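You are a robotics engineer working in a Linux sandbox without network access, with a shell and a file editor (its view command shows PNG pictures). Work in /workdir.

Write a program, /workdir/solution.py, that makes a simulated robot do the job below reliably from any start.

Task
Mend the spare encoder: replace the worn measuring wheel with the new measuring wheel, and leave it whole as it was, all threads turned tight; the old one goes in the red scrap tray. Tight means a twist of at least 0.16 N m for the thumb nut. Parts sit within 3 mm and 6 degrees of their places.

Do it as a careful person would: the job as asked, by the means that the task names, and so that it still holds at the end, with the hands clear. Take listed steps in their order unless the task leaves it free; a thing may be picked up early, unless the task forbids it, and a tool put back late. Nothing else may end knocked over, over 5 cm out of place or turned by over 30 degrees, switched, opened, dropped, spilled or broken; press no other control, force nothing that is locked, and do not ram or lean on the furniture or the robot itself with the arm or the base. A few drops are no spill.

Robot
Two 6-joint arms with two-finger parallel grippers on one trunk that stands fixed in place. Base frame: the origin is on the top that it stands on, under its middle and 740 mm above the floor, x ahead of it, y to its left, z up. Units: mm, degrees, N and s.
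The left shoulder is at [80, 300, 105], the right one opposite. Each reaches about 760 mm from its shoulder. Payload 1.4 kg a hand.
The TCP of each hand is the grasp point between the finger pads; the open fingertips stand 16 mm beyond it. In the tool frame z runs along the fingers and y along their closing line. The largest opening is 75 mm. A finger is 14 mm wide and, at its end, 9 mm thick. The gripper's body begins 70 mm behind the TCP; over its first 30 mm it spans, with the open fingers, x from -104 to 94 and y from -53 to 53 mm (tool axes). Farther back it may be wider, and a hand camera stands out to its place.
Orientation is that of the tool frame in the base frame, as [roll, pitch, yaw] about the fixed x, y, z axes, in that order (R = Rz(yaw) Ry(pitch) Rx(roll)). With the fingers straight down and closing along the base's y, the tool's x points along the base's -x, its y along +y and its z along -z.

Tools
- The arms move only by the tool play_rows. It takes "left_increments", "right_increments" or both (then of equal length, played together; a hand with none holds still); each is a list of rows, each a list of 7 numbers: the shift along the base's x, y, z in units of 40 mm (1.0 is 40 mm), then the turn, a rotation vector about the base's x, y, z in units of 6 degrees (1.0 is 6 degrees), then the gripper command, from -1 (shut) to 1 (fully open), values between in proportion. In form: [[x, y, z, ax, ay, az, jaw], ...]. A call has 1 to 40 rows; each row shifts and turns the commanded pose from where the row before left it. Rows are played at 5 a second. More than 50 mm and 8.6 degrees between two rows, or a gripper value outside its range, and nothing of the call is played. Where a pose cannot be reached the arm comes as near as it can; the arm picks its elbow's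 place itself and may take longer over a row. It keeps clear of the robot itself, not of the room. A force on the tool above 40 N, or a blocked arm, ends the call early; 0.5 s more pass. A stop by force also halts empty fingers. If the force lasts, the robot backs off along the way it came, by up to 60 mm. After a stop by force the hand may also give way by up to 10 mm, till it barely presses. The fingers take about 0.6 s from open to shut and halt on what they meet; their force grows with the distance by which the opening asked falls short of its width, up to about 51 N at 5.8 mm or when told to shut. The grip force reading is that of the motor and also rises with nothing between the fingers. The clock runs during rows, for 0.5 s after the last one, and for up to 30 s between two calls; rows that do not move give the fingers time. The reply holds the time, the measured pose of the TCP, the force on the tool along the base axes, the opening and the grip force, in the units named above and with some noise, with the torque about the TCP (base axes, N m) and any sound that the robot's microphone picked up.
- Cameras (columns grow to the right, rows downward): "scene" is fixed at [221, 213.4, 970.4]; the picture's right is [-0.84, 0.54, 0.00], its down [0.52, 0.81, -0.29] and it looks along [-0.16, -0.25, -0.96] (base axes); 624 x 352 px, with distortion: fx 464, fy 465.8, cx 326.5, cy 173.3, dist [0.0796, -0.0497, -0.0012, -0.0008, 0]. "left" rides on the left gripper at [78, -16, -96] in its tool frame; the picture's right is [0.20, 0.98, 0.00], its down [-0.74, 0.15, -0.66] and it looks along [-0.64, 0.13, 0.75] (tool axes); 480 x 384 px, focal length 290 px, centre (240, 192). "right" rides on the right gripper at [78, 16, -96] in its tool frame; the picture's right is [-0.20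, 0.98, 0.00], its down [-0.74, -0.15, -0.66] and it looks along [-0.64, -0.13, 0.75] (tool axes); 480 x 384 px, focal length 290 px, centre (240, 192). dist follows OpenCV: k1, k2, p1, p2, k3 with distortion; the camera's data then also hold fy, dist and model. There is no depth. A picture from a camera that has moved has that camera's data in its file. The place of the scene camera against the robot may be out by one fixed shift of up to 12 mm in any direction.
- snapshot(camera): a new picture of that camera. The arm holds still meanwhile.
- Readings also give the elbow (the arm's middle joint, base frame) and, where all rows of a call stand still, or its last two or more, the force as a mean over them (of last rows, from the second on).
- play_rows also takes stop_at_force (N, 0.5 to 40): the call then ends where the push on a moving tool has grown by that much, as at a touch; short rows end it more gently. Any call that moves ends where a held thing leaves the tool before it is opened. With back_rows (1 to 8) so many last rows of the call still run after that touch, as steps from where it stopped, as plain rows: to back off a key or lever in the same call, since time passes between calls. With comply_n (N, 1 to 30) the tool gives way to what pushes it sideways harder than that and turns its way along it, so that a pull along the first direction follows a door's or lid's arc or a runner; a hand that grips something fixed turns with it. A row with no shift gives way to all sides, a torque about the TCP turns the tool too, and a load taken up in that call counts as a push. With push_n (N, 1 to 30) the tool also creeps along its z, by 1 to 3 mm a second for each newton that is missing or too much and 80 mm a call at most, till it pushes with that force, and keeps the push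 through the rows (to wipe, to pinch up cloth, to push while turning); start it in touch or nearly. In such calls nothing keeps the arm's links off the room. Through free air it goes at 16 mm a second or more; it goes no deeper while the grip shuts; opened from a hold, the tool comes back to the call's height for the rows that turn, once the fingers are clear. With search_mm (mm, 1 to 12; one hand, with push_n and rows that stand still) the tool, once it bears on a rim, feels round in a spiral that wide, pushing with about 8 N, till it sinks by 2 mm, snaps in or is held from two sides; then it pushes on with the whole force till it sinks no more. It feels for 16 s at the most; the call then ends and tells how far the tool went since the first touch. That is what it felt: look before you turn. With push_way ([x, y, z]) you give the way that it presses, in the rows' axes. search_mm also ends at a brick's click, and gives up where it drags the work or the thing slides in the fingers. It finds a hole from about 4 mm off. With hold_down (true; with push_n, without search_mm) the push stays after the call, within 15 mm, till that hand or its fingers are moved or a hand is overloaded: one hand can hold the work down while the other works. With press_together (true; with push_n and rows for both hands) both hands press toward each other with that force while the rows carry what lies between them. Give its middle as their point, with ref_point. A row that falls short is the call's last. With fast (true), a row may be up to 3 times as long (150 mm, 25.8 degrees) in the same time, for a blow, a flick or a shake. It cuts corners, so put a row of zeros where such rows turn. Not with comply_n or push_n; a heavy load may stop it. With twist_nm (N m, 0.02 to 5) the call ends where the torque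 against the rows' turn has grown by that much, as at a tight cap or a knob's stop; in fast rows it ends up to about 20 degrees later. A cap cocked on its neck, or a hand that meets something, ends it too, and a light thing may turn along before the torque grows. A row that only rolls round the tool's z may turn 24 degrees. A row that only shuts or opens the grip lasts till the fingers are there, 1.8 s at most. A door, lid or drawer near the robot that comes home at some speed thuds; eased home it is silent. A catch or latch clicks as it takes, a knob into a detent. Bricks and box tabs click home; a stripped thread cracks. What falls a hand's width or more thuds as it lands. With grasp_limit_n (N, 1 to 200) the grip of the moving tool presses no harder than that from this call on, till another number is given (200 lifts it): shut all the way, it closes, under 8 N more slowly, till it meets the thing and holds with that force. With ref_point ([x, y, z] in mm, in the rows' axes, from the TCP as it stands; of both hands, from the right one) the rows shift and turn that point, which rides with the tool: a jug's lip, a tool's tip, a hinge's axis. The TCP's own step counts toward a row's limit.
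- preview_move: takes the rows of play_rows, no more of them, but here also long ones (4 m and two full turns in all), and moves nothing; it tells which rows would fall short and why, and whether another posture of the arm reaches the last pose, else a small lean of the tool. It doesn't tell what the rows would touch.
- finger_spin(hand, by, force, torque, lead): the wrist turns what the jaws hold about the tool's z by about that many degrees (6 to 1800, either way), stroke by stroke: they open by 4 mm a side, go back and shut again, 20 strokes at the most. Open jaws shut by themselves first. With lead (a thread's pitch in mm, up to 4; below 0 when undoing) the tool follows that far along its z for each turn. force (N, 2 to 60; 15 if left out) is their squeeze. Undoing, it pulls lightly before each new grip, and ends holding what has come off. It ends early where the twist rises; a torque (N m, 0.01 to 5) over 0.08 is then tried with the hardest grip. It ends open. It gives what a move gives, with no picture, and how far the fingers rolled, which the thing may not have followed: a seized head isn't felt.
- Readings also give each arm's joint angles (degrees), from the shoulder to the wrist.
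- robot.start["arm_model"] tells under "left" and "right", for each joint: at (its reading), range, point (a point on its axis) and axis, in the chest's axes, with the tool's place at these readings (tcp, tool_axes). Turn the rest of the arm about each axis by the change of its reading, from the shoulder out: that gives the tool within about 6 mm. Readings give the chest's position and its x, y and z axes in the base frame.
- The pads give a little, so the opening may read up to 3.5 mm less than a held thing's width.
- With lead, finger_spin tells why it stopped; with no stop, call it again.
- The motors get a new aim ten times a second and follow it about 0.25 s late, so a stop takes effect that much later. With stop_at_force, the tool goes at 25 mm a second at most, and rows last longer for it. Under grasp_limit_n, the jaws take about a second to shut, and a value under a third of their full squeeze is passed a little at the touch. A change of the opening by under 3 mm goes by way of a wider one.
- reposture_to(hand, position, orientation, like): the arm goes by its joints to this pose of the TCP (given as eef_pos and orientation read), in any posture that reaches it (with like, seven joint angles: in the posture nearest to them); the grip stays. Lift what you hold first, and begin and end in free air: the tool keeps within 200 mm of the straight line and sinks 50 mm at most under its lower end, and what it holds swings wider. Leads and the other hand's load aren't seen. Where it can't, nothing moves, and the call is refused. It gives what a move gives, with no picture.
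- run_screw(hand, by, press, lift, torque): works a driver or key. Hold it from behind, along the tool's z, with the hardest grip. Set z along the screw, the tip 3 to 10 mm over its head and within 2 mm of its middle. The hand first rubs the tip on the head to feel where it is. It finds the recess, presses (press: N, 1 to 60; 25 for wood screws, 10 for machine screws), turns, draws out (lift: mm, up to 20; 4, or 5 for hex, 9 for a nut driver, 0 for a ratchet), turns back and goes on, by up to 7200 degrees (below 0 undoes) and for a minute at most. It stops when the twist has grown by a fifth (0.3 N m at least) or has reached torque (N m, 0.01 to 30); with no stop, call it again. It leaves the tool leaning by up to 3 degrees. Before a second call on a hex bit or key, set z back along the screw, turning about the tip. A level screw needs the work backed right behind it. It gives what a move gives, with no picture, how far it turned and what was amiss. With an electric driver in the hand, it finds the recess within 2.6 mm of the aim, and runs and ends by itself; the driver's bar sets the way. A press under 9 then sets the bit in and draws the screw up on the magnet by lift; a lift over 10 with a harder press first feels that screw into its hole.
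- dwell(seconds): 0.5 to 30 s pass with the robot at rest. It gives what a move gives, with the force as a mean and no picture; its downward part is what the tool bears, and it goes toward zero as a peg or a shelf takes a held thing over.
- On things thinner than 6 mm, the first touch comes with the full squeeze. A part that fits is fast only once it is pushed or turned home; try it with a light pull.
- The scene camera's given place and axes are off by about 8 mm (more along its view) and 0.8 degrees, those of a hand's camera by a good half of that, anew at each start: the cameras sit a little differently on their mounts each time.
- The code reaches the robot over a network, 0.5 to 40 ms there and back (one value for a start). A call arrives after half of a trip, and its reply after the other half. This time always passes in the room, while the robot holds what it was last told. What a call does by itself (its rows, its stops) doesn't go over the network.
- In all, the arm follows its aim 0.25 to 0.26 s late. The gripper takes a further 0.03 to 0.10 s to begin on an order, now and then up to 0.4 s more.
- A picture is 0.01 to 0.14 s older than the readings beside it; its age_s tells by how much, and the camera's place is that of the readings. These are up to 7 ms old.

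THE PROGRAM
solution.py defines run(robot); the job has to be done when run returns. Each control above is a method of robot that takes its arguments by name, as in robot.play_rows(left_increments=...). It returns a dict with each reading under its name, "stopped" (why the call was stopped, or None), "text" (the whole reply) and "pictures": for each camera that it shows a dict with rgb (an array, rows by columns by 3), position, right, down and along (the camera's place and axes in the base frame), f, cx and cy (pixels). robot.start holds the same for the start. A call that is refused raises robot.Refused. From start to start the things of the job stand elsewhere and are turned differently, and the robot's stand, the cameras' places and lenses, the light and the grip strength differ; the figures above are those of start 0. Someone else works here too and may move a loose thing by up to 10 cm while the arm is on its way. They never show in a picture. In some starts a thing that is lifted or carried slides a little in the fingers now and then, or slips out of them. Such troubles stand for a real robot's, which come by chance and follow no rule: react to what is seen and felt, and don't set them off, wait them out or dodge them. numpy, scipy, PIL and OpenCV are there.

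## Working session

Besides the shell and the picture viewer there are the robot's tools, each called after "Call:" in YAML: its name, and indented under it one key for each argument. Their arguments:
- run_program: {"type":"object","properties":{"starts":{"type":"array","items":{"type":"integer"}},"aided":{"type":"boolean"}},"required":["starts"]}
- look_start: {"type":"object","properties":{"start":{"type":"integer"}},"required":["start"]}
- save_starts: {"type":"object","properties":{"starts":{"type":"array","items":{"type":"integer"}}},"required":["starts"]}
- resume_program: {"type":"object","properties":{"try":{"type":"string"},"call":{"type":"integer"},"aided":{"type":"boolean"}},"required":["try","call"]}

Start 0 reads:
t: 0.0
left_eef_pos: [304.7, 295.8, 127.0]
left_orientation: [-179.6, -0.9, -179.8]
left_wrist_force: [0.5, -0.3, -0.3]
left_moment: [-0.01, 0.03, -0.02]
left_grip_width: 75.0
left_grasp_force: 0.0
left_joint angles: [0.6, 4.4, 0.0, 99.8, 76.7, 89.5, 0.8]
left_elbow: [98.8, 297.9, 368.7]
right_eef_pos: [303.7, -296.3, 125.7]
right_orientation: [179.6, -1.6, -179.9]
right_wrist_force: [0.4, -0.3, 0.5]
right_moment: [0.03, -0.02, 0.04]
right_grip_width: 75.2
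right_grasp_force: 0.0
right_joint angles: [0.6, 4.8, 0.0, 99.8, 77.0, 89.6, 0.4]
right_elbow: [102.1, -300.0, 369.6]
chest position: [0.0, 0.1, 105.1]
chest axes: [[1.0, 0.0, 0.0], [0.0, 1.0, 0.0], [0.0, 0.0, 1.0]]
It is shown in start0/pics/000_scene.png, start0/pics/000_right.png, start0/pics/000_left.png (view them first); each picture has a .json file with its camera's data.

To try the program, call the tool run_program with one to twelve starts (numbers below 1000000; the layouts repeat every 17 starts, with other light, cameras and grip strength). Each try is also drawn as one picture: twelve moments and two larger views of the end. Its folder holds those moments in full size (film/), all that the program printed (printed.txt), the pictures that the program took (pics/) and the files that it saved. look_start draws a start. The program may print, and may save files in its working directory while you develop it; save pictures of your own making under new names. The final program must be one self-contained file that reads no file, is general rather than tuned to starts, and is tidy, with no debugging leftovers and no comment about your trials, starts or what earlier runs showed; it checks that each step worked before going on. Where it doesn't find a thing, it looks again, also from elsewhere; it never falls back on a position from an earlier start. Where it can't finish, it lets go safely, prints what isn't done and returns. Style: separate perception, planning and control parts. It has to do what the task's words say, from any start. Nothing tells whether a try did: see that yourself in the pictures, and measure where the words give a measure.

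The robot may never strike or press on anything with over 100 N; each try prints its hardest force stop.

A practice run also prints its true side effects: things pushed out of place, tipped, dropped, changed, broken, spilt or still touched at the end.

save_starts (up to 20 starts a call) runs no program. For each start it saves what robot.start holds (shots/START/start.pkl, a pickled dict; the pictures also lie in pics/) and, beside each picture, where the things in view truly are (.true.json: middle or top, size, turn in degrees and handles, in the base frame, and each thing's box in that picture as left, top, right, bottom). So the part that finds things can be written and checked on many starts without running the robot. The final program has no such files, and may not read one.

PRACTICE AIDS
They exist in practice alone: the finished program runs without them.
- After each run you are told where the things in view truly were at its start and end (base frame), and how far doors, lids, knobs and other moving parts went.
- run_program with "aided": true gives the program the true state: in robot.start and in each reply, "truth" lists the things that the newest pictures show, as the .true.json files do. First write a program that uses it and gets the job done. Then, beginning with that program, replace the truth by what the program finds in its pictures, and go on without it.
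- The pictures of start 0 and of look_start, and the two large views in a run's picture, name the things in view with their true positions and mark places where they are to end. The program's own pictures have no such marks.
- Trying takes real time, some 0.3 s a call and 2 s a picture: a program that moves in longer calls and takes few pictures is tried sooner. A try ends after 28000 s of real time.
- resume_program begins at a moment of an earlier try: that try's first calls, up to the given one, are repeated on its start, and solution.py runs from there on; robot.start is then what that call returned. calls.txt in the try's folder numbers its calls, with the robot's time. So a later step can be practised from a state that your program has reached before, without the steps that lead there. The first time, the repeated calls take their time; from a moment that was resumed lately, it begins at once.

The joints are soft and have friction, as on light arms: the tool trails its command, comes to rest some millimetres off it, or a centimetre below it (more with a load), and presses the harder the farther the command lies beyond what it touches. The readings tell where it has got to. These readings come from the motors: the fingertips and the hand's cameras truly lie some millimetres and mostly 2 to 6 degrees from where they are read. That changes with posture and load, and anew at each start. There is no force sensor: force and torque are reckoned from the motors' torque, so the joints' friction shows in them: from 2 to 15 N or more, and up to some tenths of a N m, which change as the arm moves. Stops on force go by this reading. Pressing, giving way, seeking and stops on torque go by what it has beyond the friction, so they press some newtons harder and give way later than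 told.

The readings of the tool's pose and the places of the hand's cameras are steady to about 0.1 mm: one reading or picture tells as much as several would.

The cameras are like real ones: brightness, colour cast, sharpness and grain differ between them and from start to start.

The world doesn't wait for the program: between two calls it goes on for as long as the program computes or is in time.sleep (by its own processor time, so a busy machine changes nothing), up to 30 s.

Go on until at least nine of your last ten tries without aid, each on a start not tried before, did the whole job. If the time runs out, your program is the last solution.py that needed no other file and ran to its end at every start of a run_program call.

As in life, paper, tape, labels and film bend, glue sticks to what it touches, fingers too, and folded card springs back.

```bash
cd /workdir; ls -laR . | head -50; nproc; free -g; python3 --version
```

```text
.:
total 16
drwxr-xr-x  4 agent agent 4096 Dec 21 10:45 .
drwxr-xr-x 22 root  root  4096 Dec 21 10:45 ..
drwxr-xr-x  2 agent agent 4096 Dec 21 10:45 pics
drwxr-xr-x  3 agent agent 4096 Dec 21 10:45 start0

./pics:
total 8
drwxr-xr-x 2 agent agent 4096 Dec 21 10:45 .
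drwxr-xr-x 4 agent agent 4096 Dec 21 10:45 ..

./start0:
total 12
drwxr-xr-x 3 agent agent 4096 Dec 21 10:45 .
drwxr-xr-x 4 agent agent 4096 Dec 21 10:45 ..
drwxr-xr-x 2 agent agent 4096 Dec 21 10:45 pics

./start0/pics:
total 644
drwxr-xr-x 2 agent agent   4096 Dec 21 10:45 .
drwxr-xr-x 3 agent agent   4096 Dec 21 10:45 ..
-rw-r--r-- 1 agent agent    195 Jan  1  1970 000_left.json
-rw-r--r-- 1 agent agent 185595 Jan  1  1970 000_left.png
-rw-r--r-- 1 agent agent    198 Jan  1  1970 000_right.json
-rw-r--r-- 1 agent agent 194860 Jan  1  1970 000_right.png
-rw-r--r-- 1 agent agent    274 Jan  1  1970 000_scene.json
-rw-r--r-- 1 agent agent 253462 Jan  1  1970 000_scene.png
2
               total        used        free      shared  buff/cache   available
Mem:               3           0           3           0           0           3
Swap:              0           0           0
Python 3.13.15
```

View /workdir/start0/pics/000_scene.png

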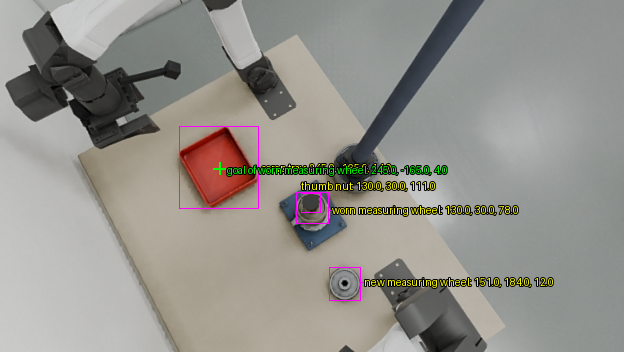

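View /workdir/start0/pics/000_right.png

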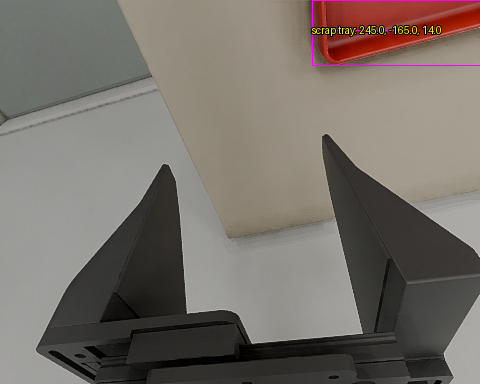

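View /workdir/start0/pics/000_left.png

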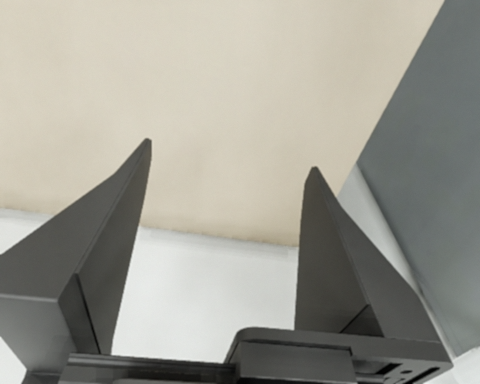

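Call:
save_starts:
  starts: [0,1,2,3,4,5,6,7,8,9,10,11,12,13,14,15,16]

```text
shots/0: start.pkl, pics/000_scene.true.json, pics/000_right.true.json, pics/000_left.true.json
shots/1: start.pkl, pics/000_scene.true.json, pics/000_right.true.json, pics/000_left.true.json
shots/2: start.pkl, pics/000_scene.true.json, pics/000_right.true.json, pics/000_left.true.json
shots/3: start.pkl, pics/000_scene.true.json, pics/000_right.true.json, pics/000_left.true.json
shots/4: start.pkl, pics/000_scene.true.json, pics/000_right.true.json, pics/000_left.true.json
shots/5: start.pkl, pics/000_scene.true.json, pics/000_right.true.json, pics/000_left.true.json
shots/6: start.pkl, pics/000_scene.true.json, pics/000_right.true.json, pics/000_left.true.json
shots/7: start.pkl, pics/000_scene.true.json, pics/000_right.true.json, pics/000_left.true.json
shots/8: start.pkl, pics/000_scene.true.json, pics/000_right.true.json, pics/000_left.true.json
shots/9: start.pkl, pics/000_scene.true.json, pics/000_right.true.json, pics/000_left.true.json
shots/10: start.pkl, pics/000_scene.true.json, pics/000_right.true.json, pics/000_left.true.json
shots/11: start.pkl, pics/000_scene.true.json, pics/000_right.true.json, pics/000_left.true.json
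shots/12: start.pkl, pics/000_scene.true.json, pics/000_right.true.json, pics/000_left.true.json
shots/13: start.pkl, pics/000_scene.true.json, pics/000_right.true.json, pics/000_left.true.json
shots/14: start.pkl, pics/000_scene.true.json, pics/000_right.true.json, pics/000_left.true.json
shots/15: start.pkl, pics/000_scene.true.json, pics/000_right.true.json, pics/000_left.true.json
shots/16: start.pkl, pics/000_scene.true.json, pics/000_right.true.json, pics/000_left.true.json
```

```bash
cd /workdir; cat start0/pics/*.json; pip list 2>/dev/null
```

```text
{"position": [227.6, 278.3, 225.1], "right": [-0.2052, 0.9787, -0.0061], "down": [0.7469, 0.1606, 0.6452], "along": [0.6325, 0.1279, -0.764], "f": 289.9, "cx": 240.0, "cy": 192.0, "age_s": 0.038}{"position": [228.1, -280.9, 223.6], "right": [0.2017, 0.9795, -0.0001], "down": [0.7552, -0.1555, 0.6368], "along": [0.6237, -0.1285, -0.7711], "f": 289.9, "cx": 240.0, "cy": 192.0, "age_s": 0.016}{"position": [221.0, 213.4, 970.4], "right": [-0.8426, 0.5386, 0.0], "down": [0.515, 0.8057, -0.2926], "along": [-0.1576, -0.2466, -0.9562], "f": 464.0, "cx": 326.5, "cy": 173.3, "fy": 465.8, "dist": [0.0796, -0.0497, -0.0012, -0.0008, 0], "model": "radial", "age_s": 0.066}
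```

```bash
cd /workdir; ls -R shots/0; cat shots/0/pics/000_scene.true.json; echo; python3 -c "
import pickle
d=pickle.load(open('shots/0/start.pkl','rb'))
for k,v in d.items():
    if k=='pictures':
        for c,p in v.items(): print(c,{a:(b.shape if hasattr(b,'shape') and a=='rgb' else b) for a,b in p.items()})
    else: print(k,repr(v))
"; python3 -c "
import numpy,scipy,cv2,PIL;print(numpy.__version__,scipy.__version__,cv2.__version__,PIL.__version__)
try:
    import matplotlib; print('mpl')
except Exception as e: print(e)"
```

```text
shots/0:
pics
start.pkl

shots/0/pics:
000_left.json
000_left.png
000_left.true.json
000_right.json
000_right.png
000_right.true.json
000_scene.json
000_scene.png
000_scene.true.json
{"time_s": 0.0, "things": [{"name": "new measuring wheel", "centre": [151.0, 184.0, 12.0], "size": [64.0, 64.0, 24.0], "yaw": -57.0, "tilt": 0, "foot_top_z": [0.0, 24.0], "box": [329, 267, 360, 300]}, {"name": "thumb nut", "centre": [130.0, 30.0, 111.0], "size": [34.0, 34.0, 21.0], "yaw": -90.0, "tilt": 0, "foot_top_z": [100.0, 121.0], "box": [301, 193, 320, 212]}, {"name": "worn measuring wheel", "centre": [130.0, 30.0, 78.0], "size": [64.0, 64.0, 24.0], "yaw": -90.0, "tilt": 0, "foot_top_z": [66.0, 90.0], "box": [296, 192, 328, 223]}, {"name": "red scrap tray", "top": [245.0, -165.0, 4.0], "size": [134.0, 114.0], "yaw": -91.0}, {"name": "scrap tray", "centre": [245.0, -165.0, 14.0], "size": [140.0, 120.0, 28.0], "yaw": -91.0, "tilt": 0, "foot_top_z": [0.0, 28.0], "box": [179, 126, 258, 208]}]}
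stopped None
text 't: 0.0\nleft_eef_pos: [304.7, 295.8, 127.0]\nleft_orientation: [-179.6, -0.9, -179.8]\nleft_wrist_force: [0.5, -0.3, -0.3]\nleft_moment: [-0.01, 0.03, -0.02]\nleft_grip_width: 75.0\nleft_grasp_force: 0.0\nleft_joint angles: [0.6, 4.4, 0.0, 99.8, 76.7, 89.5, 0.8]\nleft_elbow: [98.8, 297.9, 368.7]\nright_eef_pos: [303.7, -296.3, 125.7]\nright_orientation: [179.6, -1.6, -179.9]\nright_wrist_force: [0.4, -0.3, 0.5]\nright_moment: [0.03, -0.02, 0.04]\nright_grip_width: 75.2\nright_grasp_force: 0.0\nright_joint angles: [0.6, 4.8, 0.0, 99.8, 77.0, 89.6, 0.4]\nright_elbow: [102.1, -300.0, 369.6]\nchest position: [0.0, 0.1, 105.1]\nchest axes: [[1.0, 0.0, 0.0], [0.0, 1.0, 0.0], [0.0, 0.0, 1.0]]'
t 0.0
left_eef_pos [304.7, 295.8, 127.0]
left_orientation [-179.6, -0.9, -179.8]
left_wrist_force [0.5, -0.3, -0.3]
left_moment [-0.01, 0.03, -0.02]
left_grip_width 75.0
left_grasp_force 0.0
left_joint angles [0.6, 4.4, 0.0, 99.8, 76.7, 89.5, 0.8]
left_elbow [98.8, 297.9, 368.7]
right_eef_pos [303.7, -296.3, 125.7]
right_orientation [179.6, -1.6, -179.9]
right_wrist_force [0.4, -0.3, 0.5]
right_moment [0.03, -0.02, 0.04]
right_grip_width 75.2
right_grasp_force 0.0
right_joint angles [0.6, 4.8, 0.0, 99.8, 77.0, 89.6, 0.4]
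right_elbow [102.1, -300.0, 369.6]
chest position [0.0, 0.1, 105.1]
chest axes [[1.0, 0.0, 0.0], [0.0, 1.0, 0.0], [0.0, 0.0, 1.0]]
scene {'position': array([221. , 213.4, 970.4]), 'right': array([-0.8426,  0.5386,  0.    ]), 'down': array([ 0.515 ,  0.8057, -0.2926]), 'along': array([-0.1576, -0.2466, -0.9562]), 'f': 464.0, 'cx': 326.5, 'cy': 173.3, 'fy': 465.8, 'dist': array([ 0.0796, -0.0497, -0.0012, -0.0008,  0.    ]), 'model': 'radial', 'age_s': 0.066, 'rgb': (352, 624, 3)}
right {'position': array([ 228.1, -280.9,  223.6]), 'right': array([ 2.017e-01,  9.795e-01, -1.000e-04]), 'down': array([ 0.7552, -0.1555,  0.6368]), 'along': array([ 0.6237, -0.1285, -0.7711]), 'f': 289.9, 'cx': 240.0, 'cy': 192.0, 'age_s': 0.016, 'rgb': (384, 480, 3)}
left {'position': array([227.6, 278.3, 225.1]), 'right': array([-0.2052,  0.9787, -0.0061]), 'down': array([0.7469, 0.1606, 0.6452]), 'along': array([ 0.6325,  0.1279, -0.764 ]), 'f': 289.9, 'cx': 240.0, 'cy': 192.0, 'age_s': 0.038, 'rgb': (384, 480, 3)}
arm_model {'left': {'at': [0.56, 4.39, 0.0, 99.78, 76.69, 89.55, 0.76], 'range': [[-148.0, 173.0], [-88.0, 118.0], [0.0, 0.0], [2.0, 175.0], [-88.0, 88.0], [2.0, 178.0], [-118.0, 118.0]], 'point': [[60.0, 300.0, -40.9], [80.0, 299.8, 0.0], [80.0, 299.8, 0.0], [100.2, 299.6, 263.3], [352.4, 297.1, 261.5], [390.8, 296.8, 186.9], [350.8, 296.9, 152.2]], 'axis': [[0.0, 0.0, -1.0], [0.0097, 1.0, 0.0], [0.0, 0.0, 0.0], [0.0097, 1.0, 0.0], [0.0097, 1.0, 0.0], [0.9998, -0.0097, -0.0149], [0.015, 0.0078, 0.9999]], 'slides': [False, False, False, False, False, False, False], 'tcp': [304.8, 295.7, 21.9], 'tool_axes': [[-0.9999, -0.0036, 0.015], [-0.0038, 1.0, -0.0077], [-0.015, -0.0078, -0.9999]]}, 'right': {'at': [0.56, 4.77, 0.0, 99.77, 77.01, 89.59, 0.42], 'range': [[-148.0, 173.0], [-88.0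, 118.0], [0.0, 0.0], [2.0, 175.0], [-88.0, 88.0], [2.0, 178.0], [-118.0, 118.0]], 'point': [[60.0, -300.0, -40.9], [80.0, -299.8, 0.0], [80.0, -299.8, 0.0], [102.0, -299.6, 263.1], [354.2, -297.1, 259.7], [391.7, -296.8, 184.6], [351.2, -296.9, 150.4]], 'axis': [[0.0, 0.0, 1.0], [-0.0097, 1.0, 0.0], [0.0, 0.0, 0.0], [-0.0097, 1.0, 0.0], [-0.0097, 1.0, 0.0], [-0.9996, -0.0097, 0.027], [-0.0271, 0.0069, -0.9996]], 'slides': [False, False, False, False, False, False, False], 'tcp': [303.7, -296.1, 20.7], 'tool_axes': [[-0.9996, -0.0024, 0.0271], [-0.0022, 1.0, 0.0069], [-0.0271, 0.0069, -0.9996]]}}
2.3.5 1.16.1 4.12.0 12.3.0
No module named 'matplotlib'
```

```bash
cd /workdir; python3 -c "
import json
for s in range(17):
    d=json.load(open(f'shots/{s}/pics/000_scene.true.json'))
    print(s, json.dumps(d)[:1500])
"
```

```text
0 {"time_s": 0.0, "things": [{"name": "new measuring wheel", "centre": [151.0, 184.0, 12.0], "size": [64.0, 64.0, 24.0], "yaw": -57.0, "tilt": 0, "foot_top_z": [0.0, 24.0], "box": [329, 267, 360, 300]}, {"name": "thumb nut", "centre": [130.0, 30.0, 111.0], "size": [34.0, 34.0, 21.0], "yaw": -90.0, "tilt": 0, "foot_top_z": [100.0, 121.0], "box": [301, 193, 320, 212]}, {"name": "worn measuring wheel", "centre": [130.0, 30.0, 78.0], "size": [64.0, 64.0, 24.0], "yaw": -90.0, "tilt": 0, "foot_top_z": [66.0, 90.0], "box": [296, 192, 328, 223]}, {"name": "red scrap tray", "top": [245.0, -165.0, 4.0], "size": [134.0, 114.0], "yaw": -91.0}, {"name": "scrap tray", "centre": [245.0, -165.0, 14.0], "size": [140.0, 120.0, 28.0], "yaw": -91.0, "tilt": 0, "foot_top_z": [0.0, 28.0], "box": [179, 126, 258, 208]}]}
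1 {"time_s": 0.0, "things": [{"name": "new measuring wheel", "centre": [198.0, 184.0, 12.0], "size": [64.0, 64.0, 24.0], "yaw": -65.0, "tilt": 0, "foot_top_z": [0.0, 24.0], "box": [206, 261, 239, 294]}, {"name": "clamp washer", "centre": [130.0, 30.0, 95.0], "size": [30.0, 30.0, 10.0], "yaw": -90.0, "tilt": 0, "foot_top_z": [90.0, 100.0], "box": [285, 216, 300, 223]}, {"name": "thumb nut", "centre": [130.0, 30.0, 111.0], "size": [34.0, 34.0, 21.0], "yaw": -90.0, "tilt": 0, "foot_top_z": [100.0, 121.0], "box": [282, 202, 300, 222]}, {"name": "worn measuring wheel", "centre": [130.0, 30.0, 78.0], "size": [64.0, 64.0, 24.0], "yaw": -90.0, "tilt": 0, "foot_top_z": [66.0, 90.0], "box": [276, 204, 309, 235]}, {"name": "red scrap tray", "top": [190.0, -190.0, 4.0], "size": [134.0, 114.0], "yaw": -103.0}, {"name": "scrap tray", "centre": [190.0, -190.0, 14.0], "size": [140.0, 120.0, 28.0], "yaw": -103.0, "tilt": 0, "foot_top_z": [0.0, 28.0], "box": [285, 98, 363, 172]}]}
2 {"time_s": 0.0, "things": [{"name": "new measuring wheel", "centre": [172.0, 182.0, 12.0], "size": [64.0, 64.0, 24.0], "yaw": -63.0, "tilt": 0, "foot_top_z": [0.0, 24.0], "box": [232, 115, 260, 143]}, {"name": "thumb nut", "centre": [130.0, 30.0, 111.0], "size": [34.0, 34.0, 21.0], "yaw": -90.0, "tilt": 0, "foot_top_z": [100.0, 121.0], "box": [285, 157, 303, 176]}, {"name": "worn measuring wheel", "centre": [130.0, 30.0, 78.0], "size": [64.0, 64.0, 24.0], "yaw": -90.0, "tilt": 0, "foot_top_z": [66.0, 90.0], "box": [279, 156, 311, 187]}, {"name": "red scrap tray", "top": [228.0, -104.0, 4.0], "size": [134.0, 114.0], "yaw": -117.0}, {"name": "scrap tray", "centre": [228.0, -104.0, 14.0], "size": [140.0, 120.0, 28.0], "yaw": -117.0, "tilt": 0, "foot_top_z": [0.0, 28.0], "box": [334, 127, 414, 208]}]}
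3 {"time_s": 0.0, "things": [{"name": "new measuring wheel", "centre": [-1.0, 140.0, 12.0], "size": [64.0, 64.0, 24.0], "yaw": -55.0, "tilt": 0, "foot_top_z": [0.0, 24.0], "box": [284, 114, 309, 138]}, {"name": "thumb nut", "centre": [130.0, 30.0, 111.0], "size": [34.0, 34.0, 21.0], "yaw": -90.0, "tilt": 0, "foot_top_z": [100.0, 121.0], "box": [341, 153, 357, 168]}, {"name": "worn measuring wheel", "centre": [130.0, 30.0, 78.0], "size": [64.0, 64.0, 24.0], "yaw": -90.0, "tilt": 0, "foot_top_z": [66.0, 90.0], "box": [335, 151, 361, 177]}, {"name": "red scrap tray", "top": [108.0, -138.0, 4.0], "size": [134.0, 114.0], "yaw": -98.0}, {"name": "scrap tray", "centre": [108.0, -138.0, 14.0], "size": [140.0, 120.0, 28.0], "yaw": -98.0, "tilt": 0, "foot_top_z": [0.0, 28.0], "box": [309, 204, 366, 270]}]}
4 {"time_s": 0.0, "things": [{"name": "new measuring wheel", "centre": [203.0, 171.0, 12.0], "size": [64.0, 64.0, 24.0], "yaw": -40.0, "tilt": 0, "foot_top_z": [0.0, 24.0], "box": [298, 235, 322, 261]}, {"name": "thumb nut", "centre": [130.0, 30.0, 111.0], "size": [34.0, 34.0, 21.0], "yaw": -90.0, "tilt": 0, "foot_top_z": [100.0, 121.0], "box": [318, 173, 332, 188]}, {"name": "worn measuring wheel", "centre": [130.0, 30.0, 78.0], "size": [64.0, 64.0, 24.0], "yaw": -90.0, "tilt": 0, "foot_top_z": [66.0, 90.0], "box": [312, 171, 337, 196]}, {"name": "red scrap tray", "top": [207.0, -195.0, 4.0], "size": [134.0, 114.0], "yaw": -101.0}, {"name": "scrap tray", "centre": [207.0, -195.0, 14.0], "size": [140.0, 120.0, 28.0], "yaw": -101.0, "tilt": 0, "foot_top_z": [0.0, 28.0], "box": [254, 85, 300, 140]}]}
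5 {"time_s": 0.0, "things": [{"name": "new measuring wheel", "centre": [142.0, 167.0, 12.0], "size": [64.0, 64.0, 24.0], "yaw": -43.0, "tilt": 0, "foot_top_z": [0.0, 24.0], "box": [305, 126, 329, 150]}, {"name": "thumb nut", "centre": [130.0, 30.0, 111.0], "size": [34.0, 34.0, 21.0], "yaw": -90.0, "tilt": 0, "foot_top_z": [100.0, 121.0], "box": [314, 177, 330, 193]}, {"name": "worn measuring wheel", "centre": [130.0, 30.0, 78.0], "size": [64.0, 64.0, 24.0], "yaw": -90.0, "tilt": 0, "foot_top_z": [66.0, 90.0], "box": [309, 174, 336, 202]}, {"name": "red scrap tray", "top": [239.0, -124.0, 4.0], "size": [134.0, 114.0], "yaw": -70.0}, {"name": "scrap tray", "centre": [239.0, -124.0, 14.0], "size": [140.0, 120.0, 28.0], "yaw": -70.0, "tilt": 0, "foot_top_z": [0.0, 28.0], "box": [345, 208, 418, 284]}]}
6 {"time_s": 0.0, "things": [{"name": "new measuring wheel", "centre": [122.0, 191.0, 12.0], "size": [64.0, 64.0, 24.0], "yaw": -83.0, "tilt": 0, "foot_top_z": [0.0, 24.0], "box": [226, 141, 255, 169]}, {"name": "clamp washer", "centre": [130.0, 30.0, 95.0], "size": [30.0, 30.0, 10.0], "yaw": -90.0, "tilt": 0, "foot_top_z": [90.0, 100.0], "box": [296, 177, 311, 182]}, {"name": "thumb nut", "centre": [130.0, 30.0, 111.0], "size": [34.0, 34.0, 21.0], "yaw": -90.0, "tilt": 0, "foot_top_z": [100.0, 121.0], "box": [295, 163, 312, 181]}, {"name": "worn measuring wheel", "centre": [130.0, 30.0, 78.0], "size": [64.0, 64.0, 24.0], "yaw": -90.0, "tilt": 0, "foot_top_z": [66.0, 90.0], "box": [288, 163, 320, 194]}, {"name": "red scrap tray", "top": [222.0, -146.0, 4.0], "size": [134.0, 114.0], "yaw": -88.0}, {"name": "scrap tray", "centre": [222.0, -146.0, 14.0], "size": [140.0, 120.0, 28.0], "yaw": -88.0, "tilt": 0, "foot_top_z": [0.0, 28.0], "box": [357, 151, 440, 229]}]}
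7 {"time_s": 0.0, "things": [{"name": "new measuring wheel", "centre": [32.0, 167.0, 12.0], "size": [64.0, 64.0, 24.0], "yaw": -81.0, "tilt": 0, "foot_top_z": [0.0, 24.0], "box": [216, 168, 243, 194]}, {"name": "thumb nut", "centre": [130.0, 30.0, 111.0], "size": [34.0, 34.0, 21.0], "yaw": -90.0, "tilt": 0, "foot_top_z": [100.0, 121.0], "box": [290, 172, 305, 189]}, {"name": "worn measuring wheel", "centre": [130.0, 30.0, 78.0], "size": [64.0, 64.0, 24.0], "yaw": -90.0, "tilt": 0, "foot_top_z": [66.0, 90.0], "box": [284, 170, 313, 198]}, {"name": "red scrap tray", "top": [203.0, -133.0, 4.0], "size": [134.0, 114.0], "yaw": -91.0}, {"name": "scrap tray", "centre": [203.0, -133.0, 14.0], "size": [140.0, 120.0, 28.0], "yaw": -91.0, "tilt": 0, "foot_top_z": [0.0, 28.0], "box": [335, 172, 411, 249]}]}
8 {"time_s": 0.0, "things": [{"name": "new measuring wheel", "centre": [25.0, 147.0, 12.0], "size": [64.0, 64.0, 24.0], "yaw": -57.0, "tilt": 0, "foot_top_z": [0.0, 24.0], "box": [343, 186, 367, 211]}, {"name": "thumb nut", "centre": [130.0, 30.0, 111.0], "size": [34.0, 34.0, 21.0], "yaw": -90.0, "tilt": 0, "foot_top_z": [100.0, 121.0], "box": [287, 164, 302, 180]}, {"name": "worn measuring wheel", "centre": [130.0, 30.0, 78.0], "size": [64.0, 64.0, 24.0], "yaw": -90.0, "tilt": 0, "foot_top_z": [66.0, 90.0], "box": [283, 161, 309, 187]}, {"name": "red scrap tray", "top": [245.0, -125.0, 4.0], "size": [134.0, 114.0], "yaw": -105.0}, {"name": "scrap tray", "centre": [245.0, -125.0, 14.0], "size": [140.0, 120.0, 28.0], "yaw": -105.0, "tilt": 0, "foot_top_z": [0.0, 28.0], "box": [202, 112, 259, 175]}]}
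9 {"time_s": 0.0, "things": [{"name": "new measuring wheel", "centre": [191.0, 211.0, 12.0], "size": [64.0, 64.0, 24.0], "yaw": -37.0, "tilt": 0, "foot_top_z": [0.0, 24.0], "box": [411, 138, 441, 165]}, {"name": "clamp washer", "centre": [130.0, 30.0, 95.0], "size": [30.0, 30.0, 10.0], "yaw": -90.0, "tilt": 0, "foot_top_z": [90.0, 100.0], "box": [347, 185, 361, 191]}, {"name": "thumb nut", "centre": [130.0, 30.0, 111.0], "size": [34.0, 34.0, 21.0], "yaw": -90.0, "tilt": 0, "foot_top_z": [100.0, 121.0], "box": [346, 171, 364, 190]}, {"name": "worn measuring wheel", "centre": [130.0, 30.0, 78.0], "size": [64.0, 64.0, 24.0], "yaw": -90.0, "tilt": 0, "foot_top_z": [66.0, 90.0], "box": [338, 172, 370, 203]}, {"name": "red scrap tray", "top": [222.0, -174.0, 4.0], "size": [134.0, 114.0], "yaw": -104.0}, {"name": "scrap tray", "centre": [222.0, -174.0, 14.0], "size": [140.0, 120.0, 28.0], "yaw": -104.0, "tilt": 0, "foot_top_z": [0.0, 28.0], "box": [277, 257, 369, 350]}]}
10 {"time_s": 0.0, "things": [{"name": "new measuring wheel", "centre": [165.0, 234.0, 12.0], "size": [64.0, 64.0, 24.0], "yaw": -79.0, "tilt": 0, "foot_top_z": [0.0, 24.0], "box": [416, 185, 447, 214]}, {"name": "clamp washer", "centre": [130.0, 30.0, 95.0], "size": [30.0, 30.0, 10.0], "yaw": -90.0, "tilt": 0, "foot_top_z": [90.0, 100.0], "box": [327, 208, 343, 215]}, {"name": "thumb nut", "centre": [130.0, 30.0, 111.0], "size": [34.0, 34.0, 21.0], "yaw": -90.0, "tilt": 0, "foot_top_z": [100.0, 121.0], "box": [326, 194, 344, 213]}, {"name": "worn measuring wheel", "centre": [130.0, 30.0, 78.0], "size": [64.0, 64.0, 24.0], "yaw": -90.0, "tilt": 0, "foot_top_z": [66.0, 90.0], "box": [318, 195, 352, 226]}, {"name": "red scrap tray", "top": [239.0, -118.0, 4.0], "size": [134.0, 114.0], "yaw": -91.0}, {"name": "scrap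 tray", "centre": [239.0, -118.0, 14.0], "size": [140.0, 120.0, 28.0], "yaw": -91.0, "tilt": 0, "foot_top_z": [0.0, 28.0], "box": [240, 256, 328, 342]}]}
11 {"time_s": 0.0, "things": [{"name": "new measuring wheel", "centre": [217.0, 192.0, 12.0], "size": [64.0, 64.0, 24.0], "yaw": -105.0, "tilt": 0, "foot_top_z": [0.0, 24.0], "box": [332, 86, 358, 112]}, {"name": "thumb nut", "centre": [130.0, 30.0, 111.0], "size": [34.0, 34.0, 21.0], "yaw": -90.0, "tilt": 0, "foot_top_z": [100.0, 121.0], "box": [301, 154, 316, 168]}, {"name": "worn measuring wheel", "centre": [130.0, 30.0, 78.0], "size": [64.0, 64.0, 24.0], "yaw": -90.0, "tilt": 0, "foot_top_z": [66.0, 90.0], "box": [296, 149, 322, 175]}, {"name": "red scrap tray", "top": [222.0, -135.0, 4.0], "size": [134.0, 114.0], "yaw": -84.0}, {"name": "scrap tray", "centre": [222.0, -135.0, 14.0], "size": [140.0, 120.0, 28.0], "yaw": -84.0, "tilt": 0, "foot_top_z": [0.0, 28.0], "box": [321, 199, 374, 260]}]}
12 {"time_s": 0.0, "things": [{"name": "new measuring wheel", "centre": [38.0, 120.0, 12.0], "size": [64.0, 64.0, 24.0], "yaw": -104.0, "tilt": 0, "foot_top_z": [0.0, 24.0], "box": [329, 234, 353, 259]}, {"name": "thumb nut", "centre": [130.0, 30.0, 111.0], "size": [34.0, 34.0, 21.0], "yaw": -90.0, "tilt": 0, "foot_top_z": [100.0, 121.0], "box": [323, 190, 337, 204]}, {"name": "worn measuring wheel", "centre": [130.0, 30.0, 78.0], "size": [64.0, 64.0, 24.0], "yaw": -90.0, "tilt": 0, "foot_top_z": [66.0, 90.0], "box": [317, 184, 343, 211]}, {"name": "red scrap tray", "top": [198.0, -120.0, 4.0], "size": [134.0, 114.0], "yaw": -71.0}, {"name": "scrap tray", "centre": [198.0, -120.0, 14.0], "size": [140.0, 120.0, 28.0], "yaw": -71.0, "tilt": 0, "foot_top_z": [0.0, 28.0], "box": [310, 102, 366, 165]}]}
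13 {"time_s": 0.0, "things": [{"name": "new measuring wheel", "centre": [14.0, 150.0, 12.0], "size": [64.0, 64.0, 24.0], "yaw": -34.0, "tilt": 0, "foot_top_z": [0.0, 24.0], "box": [378, 170, 404, 196]}, {"name": "thumb nut", "centre": [130.0, 30.0, 111.0], "size": [34.0, 34.0, 21.0], "yaw": -90.0, "tilt": 0, "foot_top_z": [100.0, 121.0], "box": [335, 222, 350, 239]}, {"name": "worn measuring wheel", "centre": [130.0, 30.0, 78.0], "size": [64.0, 64.0, 24.0], "yaw": -90.0, "tilt": 0, "foot_top_z": [66.0, 90.0], "box": [328, 217, 356, 244]}, {"name": "red scrap tray", "top": [229.0, -109.0, 4.0], "size": [134.0, 114.0], "yaw": -109.0}, {"name": "scrap tray", "centre": [229.0, -109.0, 14.0], "size": [140.0, 120.0, 28.0], "yaw": -109.0, "tilt": 0, "foot_top_z": [0.0, 28.0], "box": [243, 237, 316, 307]}]}
14 {"time_s": 0.0, "things": [{"name": "new measuring wheel", "centre": [12.0, 148.0, 12.0], "size": [64.0, 64.0, 24.0], "yaw": -97.0, "tilt": 0, "foot_top_z": [0.0, 24.0], "box": [322, 168, 349, 195]}, {"name": "thumb nut", "centre": [130.0, 30.0, 111.0], "size": [34.0, 34.0, 21.0], "yaw": -90.0, "tilt": 0, "foot_top_z": [100.0, 121.0], "box": [304, 229, 322, 248]}, {"name": "worn measuring wheel", "centre": [130.0, 30.0, 78.0], "size": [64.0, 64.0, 24.0], "yaw": -90.0, "tilt": 0, "foot_top_z": [66.0, 90.0], "box": [297, 228, 328, 259]}, {"name": "red scrap tray", "top": [172.0, -127.0, 4.0], "size": [134.0, 114.0], "yaw": -69.0}, {"name": "scrap tray", "centre": [172.0, -127.0, 14.0], "size": [140.0, 120.0, 28.0], "yaw": -69.0, "tilt": 0, "foot_top_z": [0.0, 28.0], "box": [208, 259, 297, 352]}]}
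15 {"time_s": 0.0, "things": [{"name": "new measuring wheel", "centre": [101.0, 147.0, 12.0], "size": [64.0, 64.0, 24.0], "yaw": -67.0, "tilt": 0, "foot_top_z": [0.0, 24.0], "box": [360, 174, 388, 201]}, {"name": "thumb nut", "centre": [130.0, 30.0, 111.0], "size": [34.0, 34.0, 21.0], "yaw": -90.0, "tilt": 0, "foot_top_z": [100.0, 121.0], "box": [313, 178, 329, 194]}, {"name": "worn measuring wheel", "centre": [130.0, 30.0, 78.0], "size": [64.0, 64.0, 24.0], "yaw": -90.0, "tilt": 0, "foot_top_z": [66.0, 90.0], "box": [307, 172, 336, 200]}, {"name": "red scrap tray", "top": [219.0, -177.0, 4.0], "size": [134.0, 114.0], "yaw": -58.0}, {"name": "scrap tray", "centre": [219.0, -177.0, 14.0], "size": [140.0, 120.0, 28.0], "yaw": -58.0, "tilt": 0, "foot_top_z": [0.0, 28.0], "box": [189, 168, 262, 236]}]}
16 {"time_s": 0.0, "things": [{"name": "new measuring wheel", "centre": [45.0, 153.0, 12.0], "size": [64.0, 64.0, 24.0], "yaw": -36.0, "tilt": 0, "foot_top_z": [0.0, 24.0], "box": [357, 225, 377, 245]}, {"name": "thumb nut", "centre": [130.0, 30.0, 111.0], "size": [34.0, 34.0, 21.0], "yaw": -90.0, "tilt": 0, "foot_top_z": [100.0, 121.0], "box": [323, 202, 334, 214]}, {"name": "worn measuring wheel", "centre": [130.0, 30.0, 78.0], "size": [64.0, 64.0, 24.0], "yaw": -90.0, "tilt": 0, "foot_top_z": [66.0, 90.0], "box": [318, 199, 339, 220]}, {"name": "red scrap tray", "top": [167.0, -160.0, 4.0], "size": [134.0, 114.0], "yaw": -97.0}, {"name": "scrap tray", "centre": [167.0, -160.0, 14.0], "size": [140.0, 120.0, 28.0], "yaw": -97.0, "tilt": 0, "foot_top_z": [0.0, 28.0], "box": [273, 139, 317, 187]}]}
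```

```bash
cd /workdir; mkdir -p dev; cat > dev/mont.py <<'E'
import pickle, numpy as np, cv2
ims=[]
for s in range(17):
    d=pickle.load(open(f'shots/{s}/start.pkl','rb'))
    im=d['pictures']['scene']['rgb'].copy()
    print(s, im.shape, {k:np.round(v,2) for k,v in d['pictures']['scene'].items() if k in('position','f','along')}, d['left_eef_pos'], d['right_eef_pos'], d['chest position'])
    cv2.putText(im,str(s),(5,20),0,0.7,(255,0,0),2)
    ims.append(im)
ims.append(ims[0]*0)
for k in range(3):
    g=ims[k*6:k*6+6]
    m=np.vstack([np.hstack(g[i:i+2]) for i in (0,2,4)])
    cv2.imwrite(f'dev/m{k}.png',m[:,:,::-1])
E
python3 dev/mont.py
```

```text
0 (352, 624, 3) {'position': array([221. , 213.4, 970.4]), 'along': array([-0.16, -0.25, -0.96]), 'f': np.float64(464.0)} [304.7, 295.8, 127.0] [303.7, -296.3, 125.7] [0.0, 0.1, 105.1]
1 (352, 624, 3) {'position': array([-75.8, 266.9, 945.3]), 'along': array([ 0.21, -0.36, -0.91]), 'f': np.float64(472.6)} [304.0, 295.8, 139.5] [304.9, -295.6, 124.8] [-0.1, -0.1, 105.0]
2 (352, 624, 3) {'position': array([  -9.6, -119.9,  991.7]), 'along': array([ 0.19,  0.11, -0.98]), 'f': np.float64(471.9)} [301.1, 295.7, 143.0] [304.1, -296.2, 125.2] [0.1, 0.1, 105.1]
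3 (352, 624, 3) {'position': array([  81. , -147.6, 1036.9]), 'along': array([-0.  ,  0.16, -0.99]), 'f': np.float64(417.7)} [304.6, 295.8, 126.3] [305.1, -296.2, 125.4] [0.0, 0.0, 105.1]
4 (352, 624, 3) {'position': array([171.8, 176.7, 989.2]), 'along': array([-0.05, -0.18, -0.98]), 'f': np.float64(379.0)} [305.8, 295.5, 122.3] [306.8, -296.1, 123.2] [-0.0, 0.0, 105.1]
5 (352, 624, 3) {'position': array([ 114.9, -103.6, 1002.7]), 'along': array([ 0.03,  0.16, -0.99]), 'f': np.float64(403.2)} [306.0, 295.7, 121.0] [305.0, -296.9, 125.4] [-0.1, 0.3, 104.9]
6 (352, 624, 3) {'position': array([-101.6, -142.4,  976.7]), 'along': array([ 0.28,  0.16, -0.95]), 'f': np.float64(472.6)} [306.5, 296.4, 121.2] [303.5, -296.1, 126.0] [-0.0, -0.2, 105.0]
7 (352, 624, 3) {'position': array([  37. , -122.3, 1032.4]), 'along': array([ 0.14,  0.13, -0.98]), 'f': np.float64(428.2)} [307.1, 295.8, 120.5] [305.6, -295.4, 124.0] [-0.1, 0.0, 105.1]
8 (352, 624, 3) {'position': array([ 110.7,  163.8, 1020.7]), 'along': array([-0.05, -0.11, -0.99]), 'f': np.float64(391.1)} [305.7, 295.8, 126.2] [306.1, -296.0, 124.8] [-0.1, 0.0, 105.0]
9 (352, 624, 3) {'position': array([ 258.7, -206.3,  966.4]), 'along': array([-0.21,  0.24, -0.95]), 'f': np.float64(472.6)} [304.5, 295.5, 127.5] [306.0, -295.8, 124.1] [0.0, -0.2, 104.8]
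10 (352, 624, 3) {'position': array([356.3, -76.5, 960.5]), 'along': array([-0.33,  0.13, -0.94]), 'f': np.float64(471.0)} [304.7, 295.4, 127.0] [303.8, -295.9, 125.9] [-0.0, -0.2, 105.0]
11 (352, 624, 3) {'position': array([ 1.7580e+02, -8.0000e-01,  1.0066e+03]), 'along': array([-0.01,  0.02, -1.  ]), 'f': np.float64(396.1)} [304.3, 296.0, 137.3] [305.5, -296.0, 124.2] [-0.0, -0.0, 104.9]
12 (352, 624, 3) {'position': array([ 134.6,   41.4, 1034.2]), 'along': array([ 0.03, -0.05, -1.  ]), 'f': np.float64(399.8)} [304.6, 296.9, 126.2] [303.8, -296.2, 125.8] [-0.0, -0.1, 105.0]
13 (352, 624, 3) {'position': array([ 120.2,  -12.6, 1038.9]), 'along': array([-0.12, -0.  , -0.99]), 'f': np.float64(423.2)} [300.5, 295.7, 143.3] [300.9, -295.8, 126.3] [-0.2, -0.1, 105.0]
14 (352, 624, 3) {'position': array([336.3, -77.1, 989. ]), 'along': array([-0.33,  0.18, -0.93]), 'f': np.float64(465.0)} [306.7, 295.6, 121.4] [301.6, -296.6, 126.5] [-0.1, 0.0, 105.1]
15 (352, 624, 3) {'position': array([ 131.9,   60.6, 1016.5]), 'along': array([-0.06, -0.02, -1.  ]), 'f': np.float64(429.4)} [305.0, 296.1, 132.1] [305.1, -295.7, 124.2] [0.1, 0.1, 105.2]
16 (352, 624, 3) {'position': array([ 170.6,   76.1, 1022.9]), 'along': array([-0.06, -0.15, -0.99]), 'f': np.float64(304.4)} [305.6, 295.1, 130.5] [304.2, -295.4, 137.9] [-0.1, -0.1, 105.1]
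```

View /workdir/dev/m0.png

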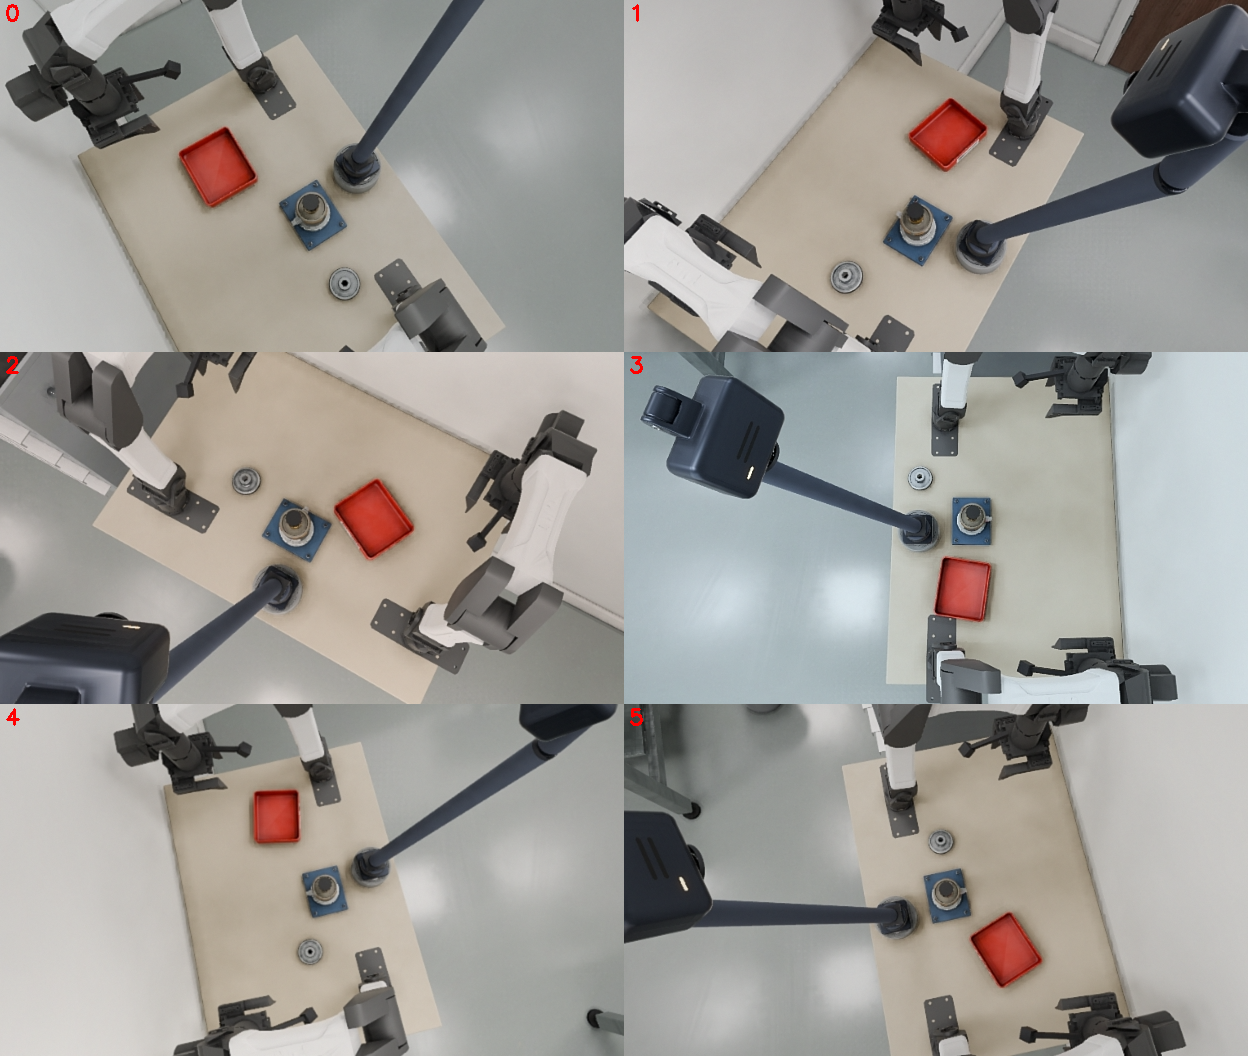

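View /workdir/dev/m1.png

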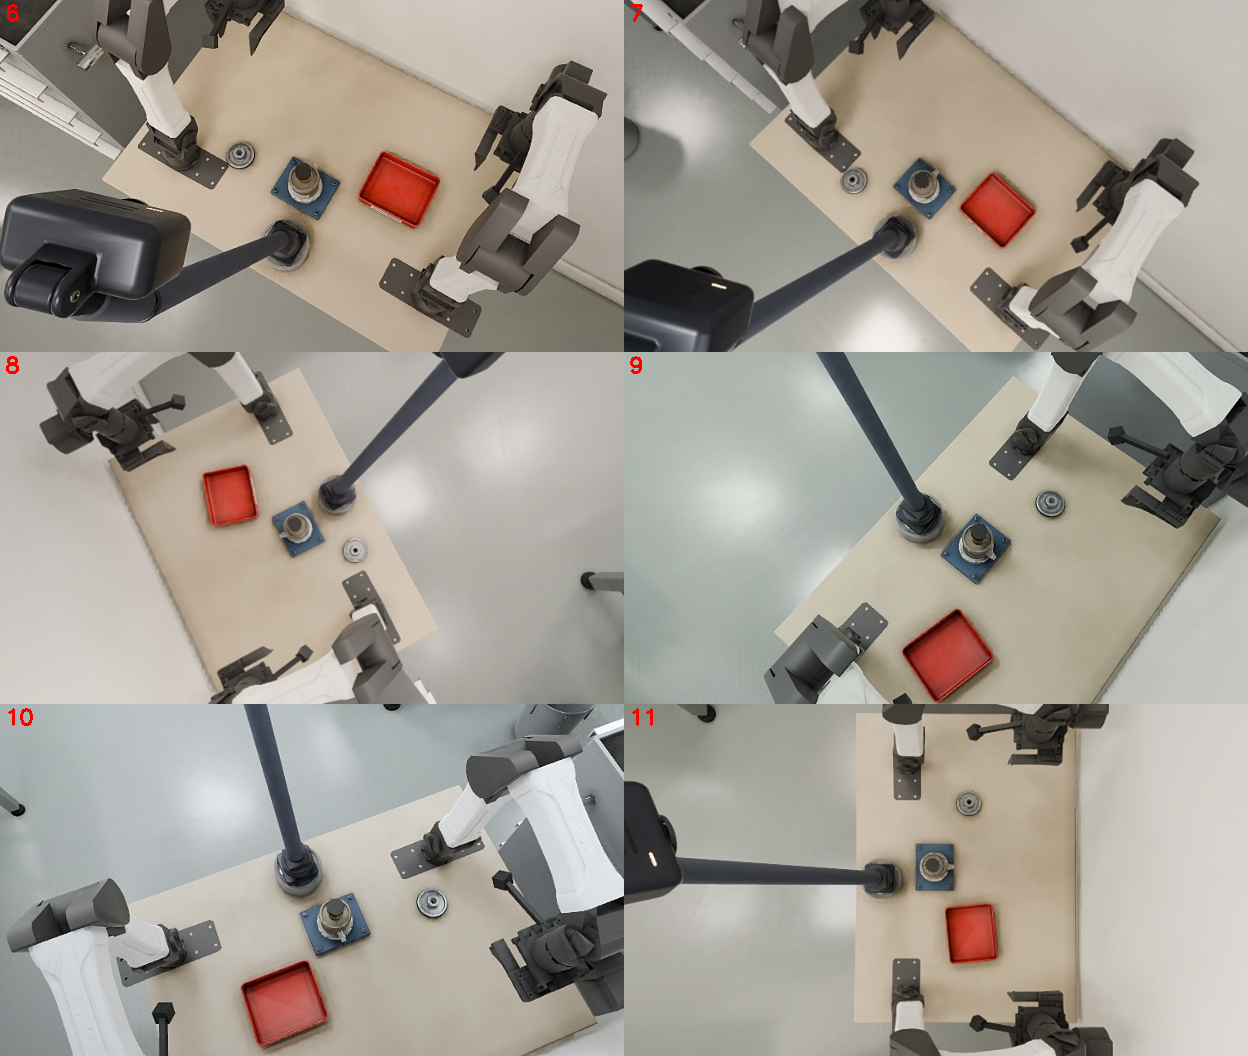

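View /workdir/dev/m2.png

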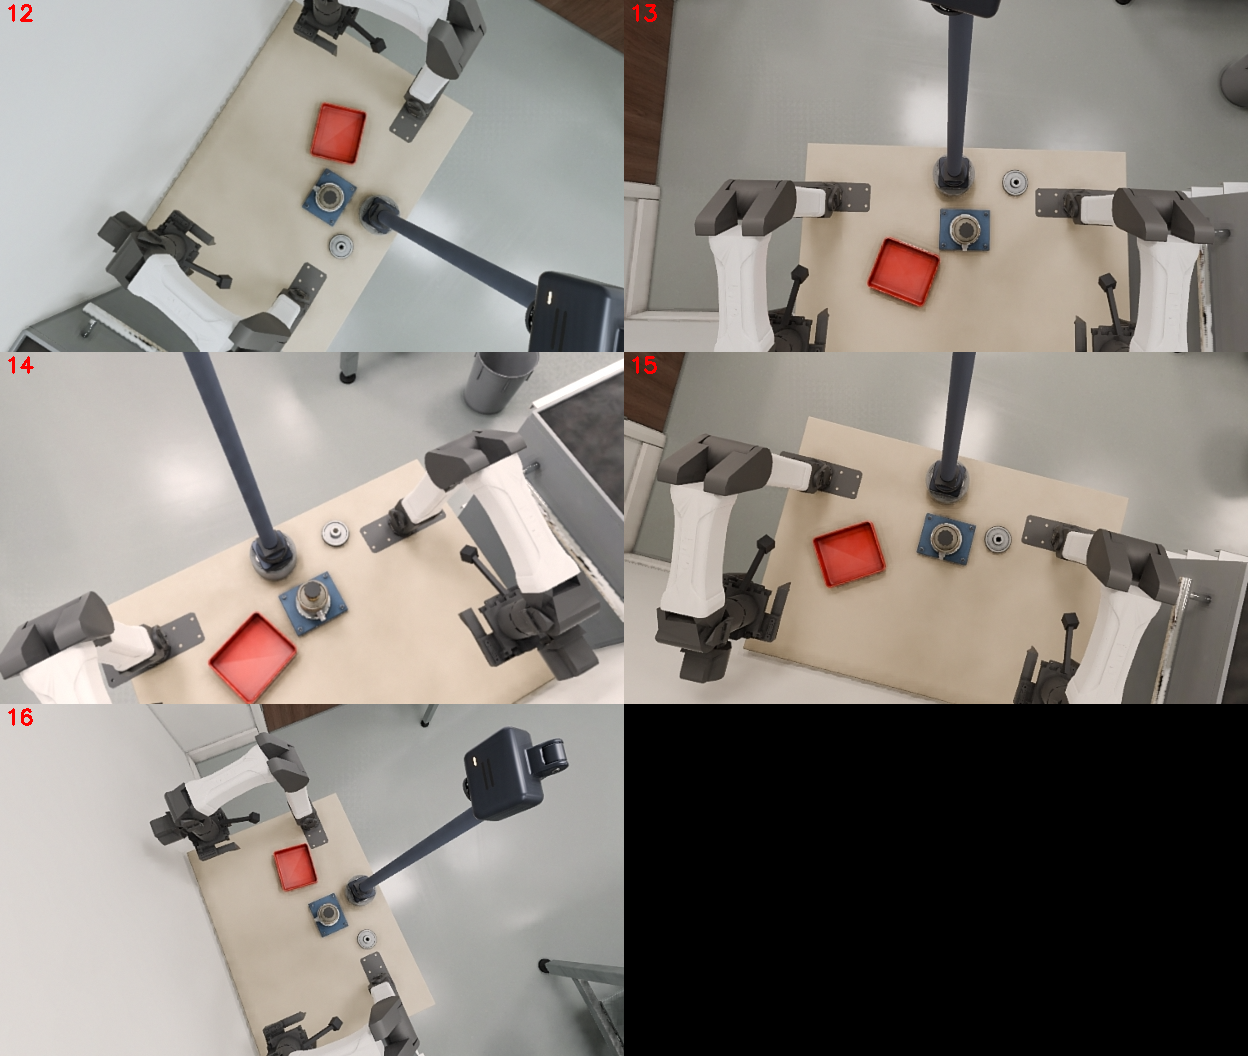

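```bash
cd /workdir; cat > solution.py <<'E'
import numpy as np, pickle
from scipy.spatial.transform import Rotation as Rot

def pose(r,h):
    return np.array(r[h+'_eef_pos'],float), Rot.from_euler('xyz',r[h+'_orientation'],degrees=True)
def down(yaw,tilt=0):
    return Rot.from_euler('z',yaw,degrees=True)*Rot.from_euler('y',tilt,degrees=True)*Rot.from_euler('xyz',[180,0,180],degrees=True)
def rows(p0,R0,p1,R1,jaw,step=25,ang=6):
    dp=np.array(p1)-p0; dr=(R1*R0.inv()).as_rotvec(degrees=True)
    n=int(max(1,np.ceil(np.linalg.norm(dp)/step),np.ceil(np.linalg.norm(dr)/ang)))
    return [[*(dp/n/40),*(dr/n/6),jaw] for _ in range(n)]
def run(robot):
    r=robot.start
    print(r.get('truth'))
    h='left'
    p,R=pose(r,h)
    log=[]
    for tgt,yaw,tilt in [((280,250,200),-20,0),((130,60,200),-75,0),((130,30,150),-75,0),((130,100,150),-75,0),((140,120,100),-75,0),((151,184,70),-50,0),((151,184,150),-50,0),((135,120,130),-75,-35)]:
        rw=rows(p,R,tgt,down(yaw,tilt),1)
        pv=robot.preview_move(left_increments=rw)
        print('PREVIEW',pv['text'])
        r=robot.play_rows(left_increments=rw)
        print('cmd',tgt,down(yaw,tilt).as_euler('xyz',degrees=True))
        print(r['text']); print(r.keys(), r['pictures'].keys())
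        p,R=np.array(tgt,float),down(yaw,tilt)
        s=robot.snapshot(camera='left')
        print(s['text'], s.keys())
E
```

```text
(no output)
```

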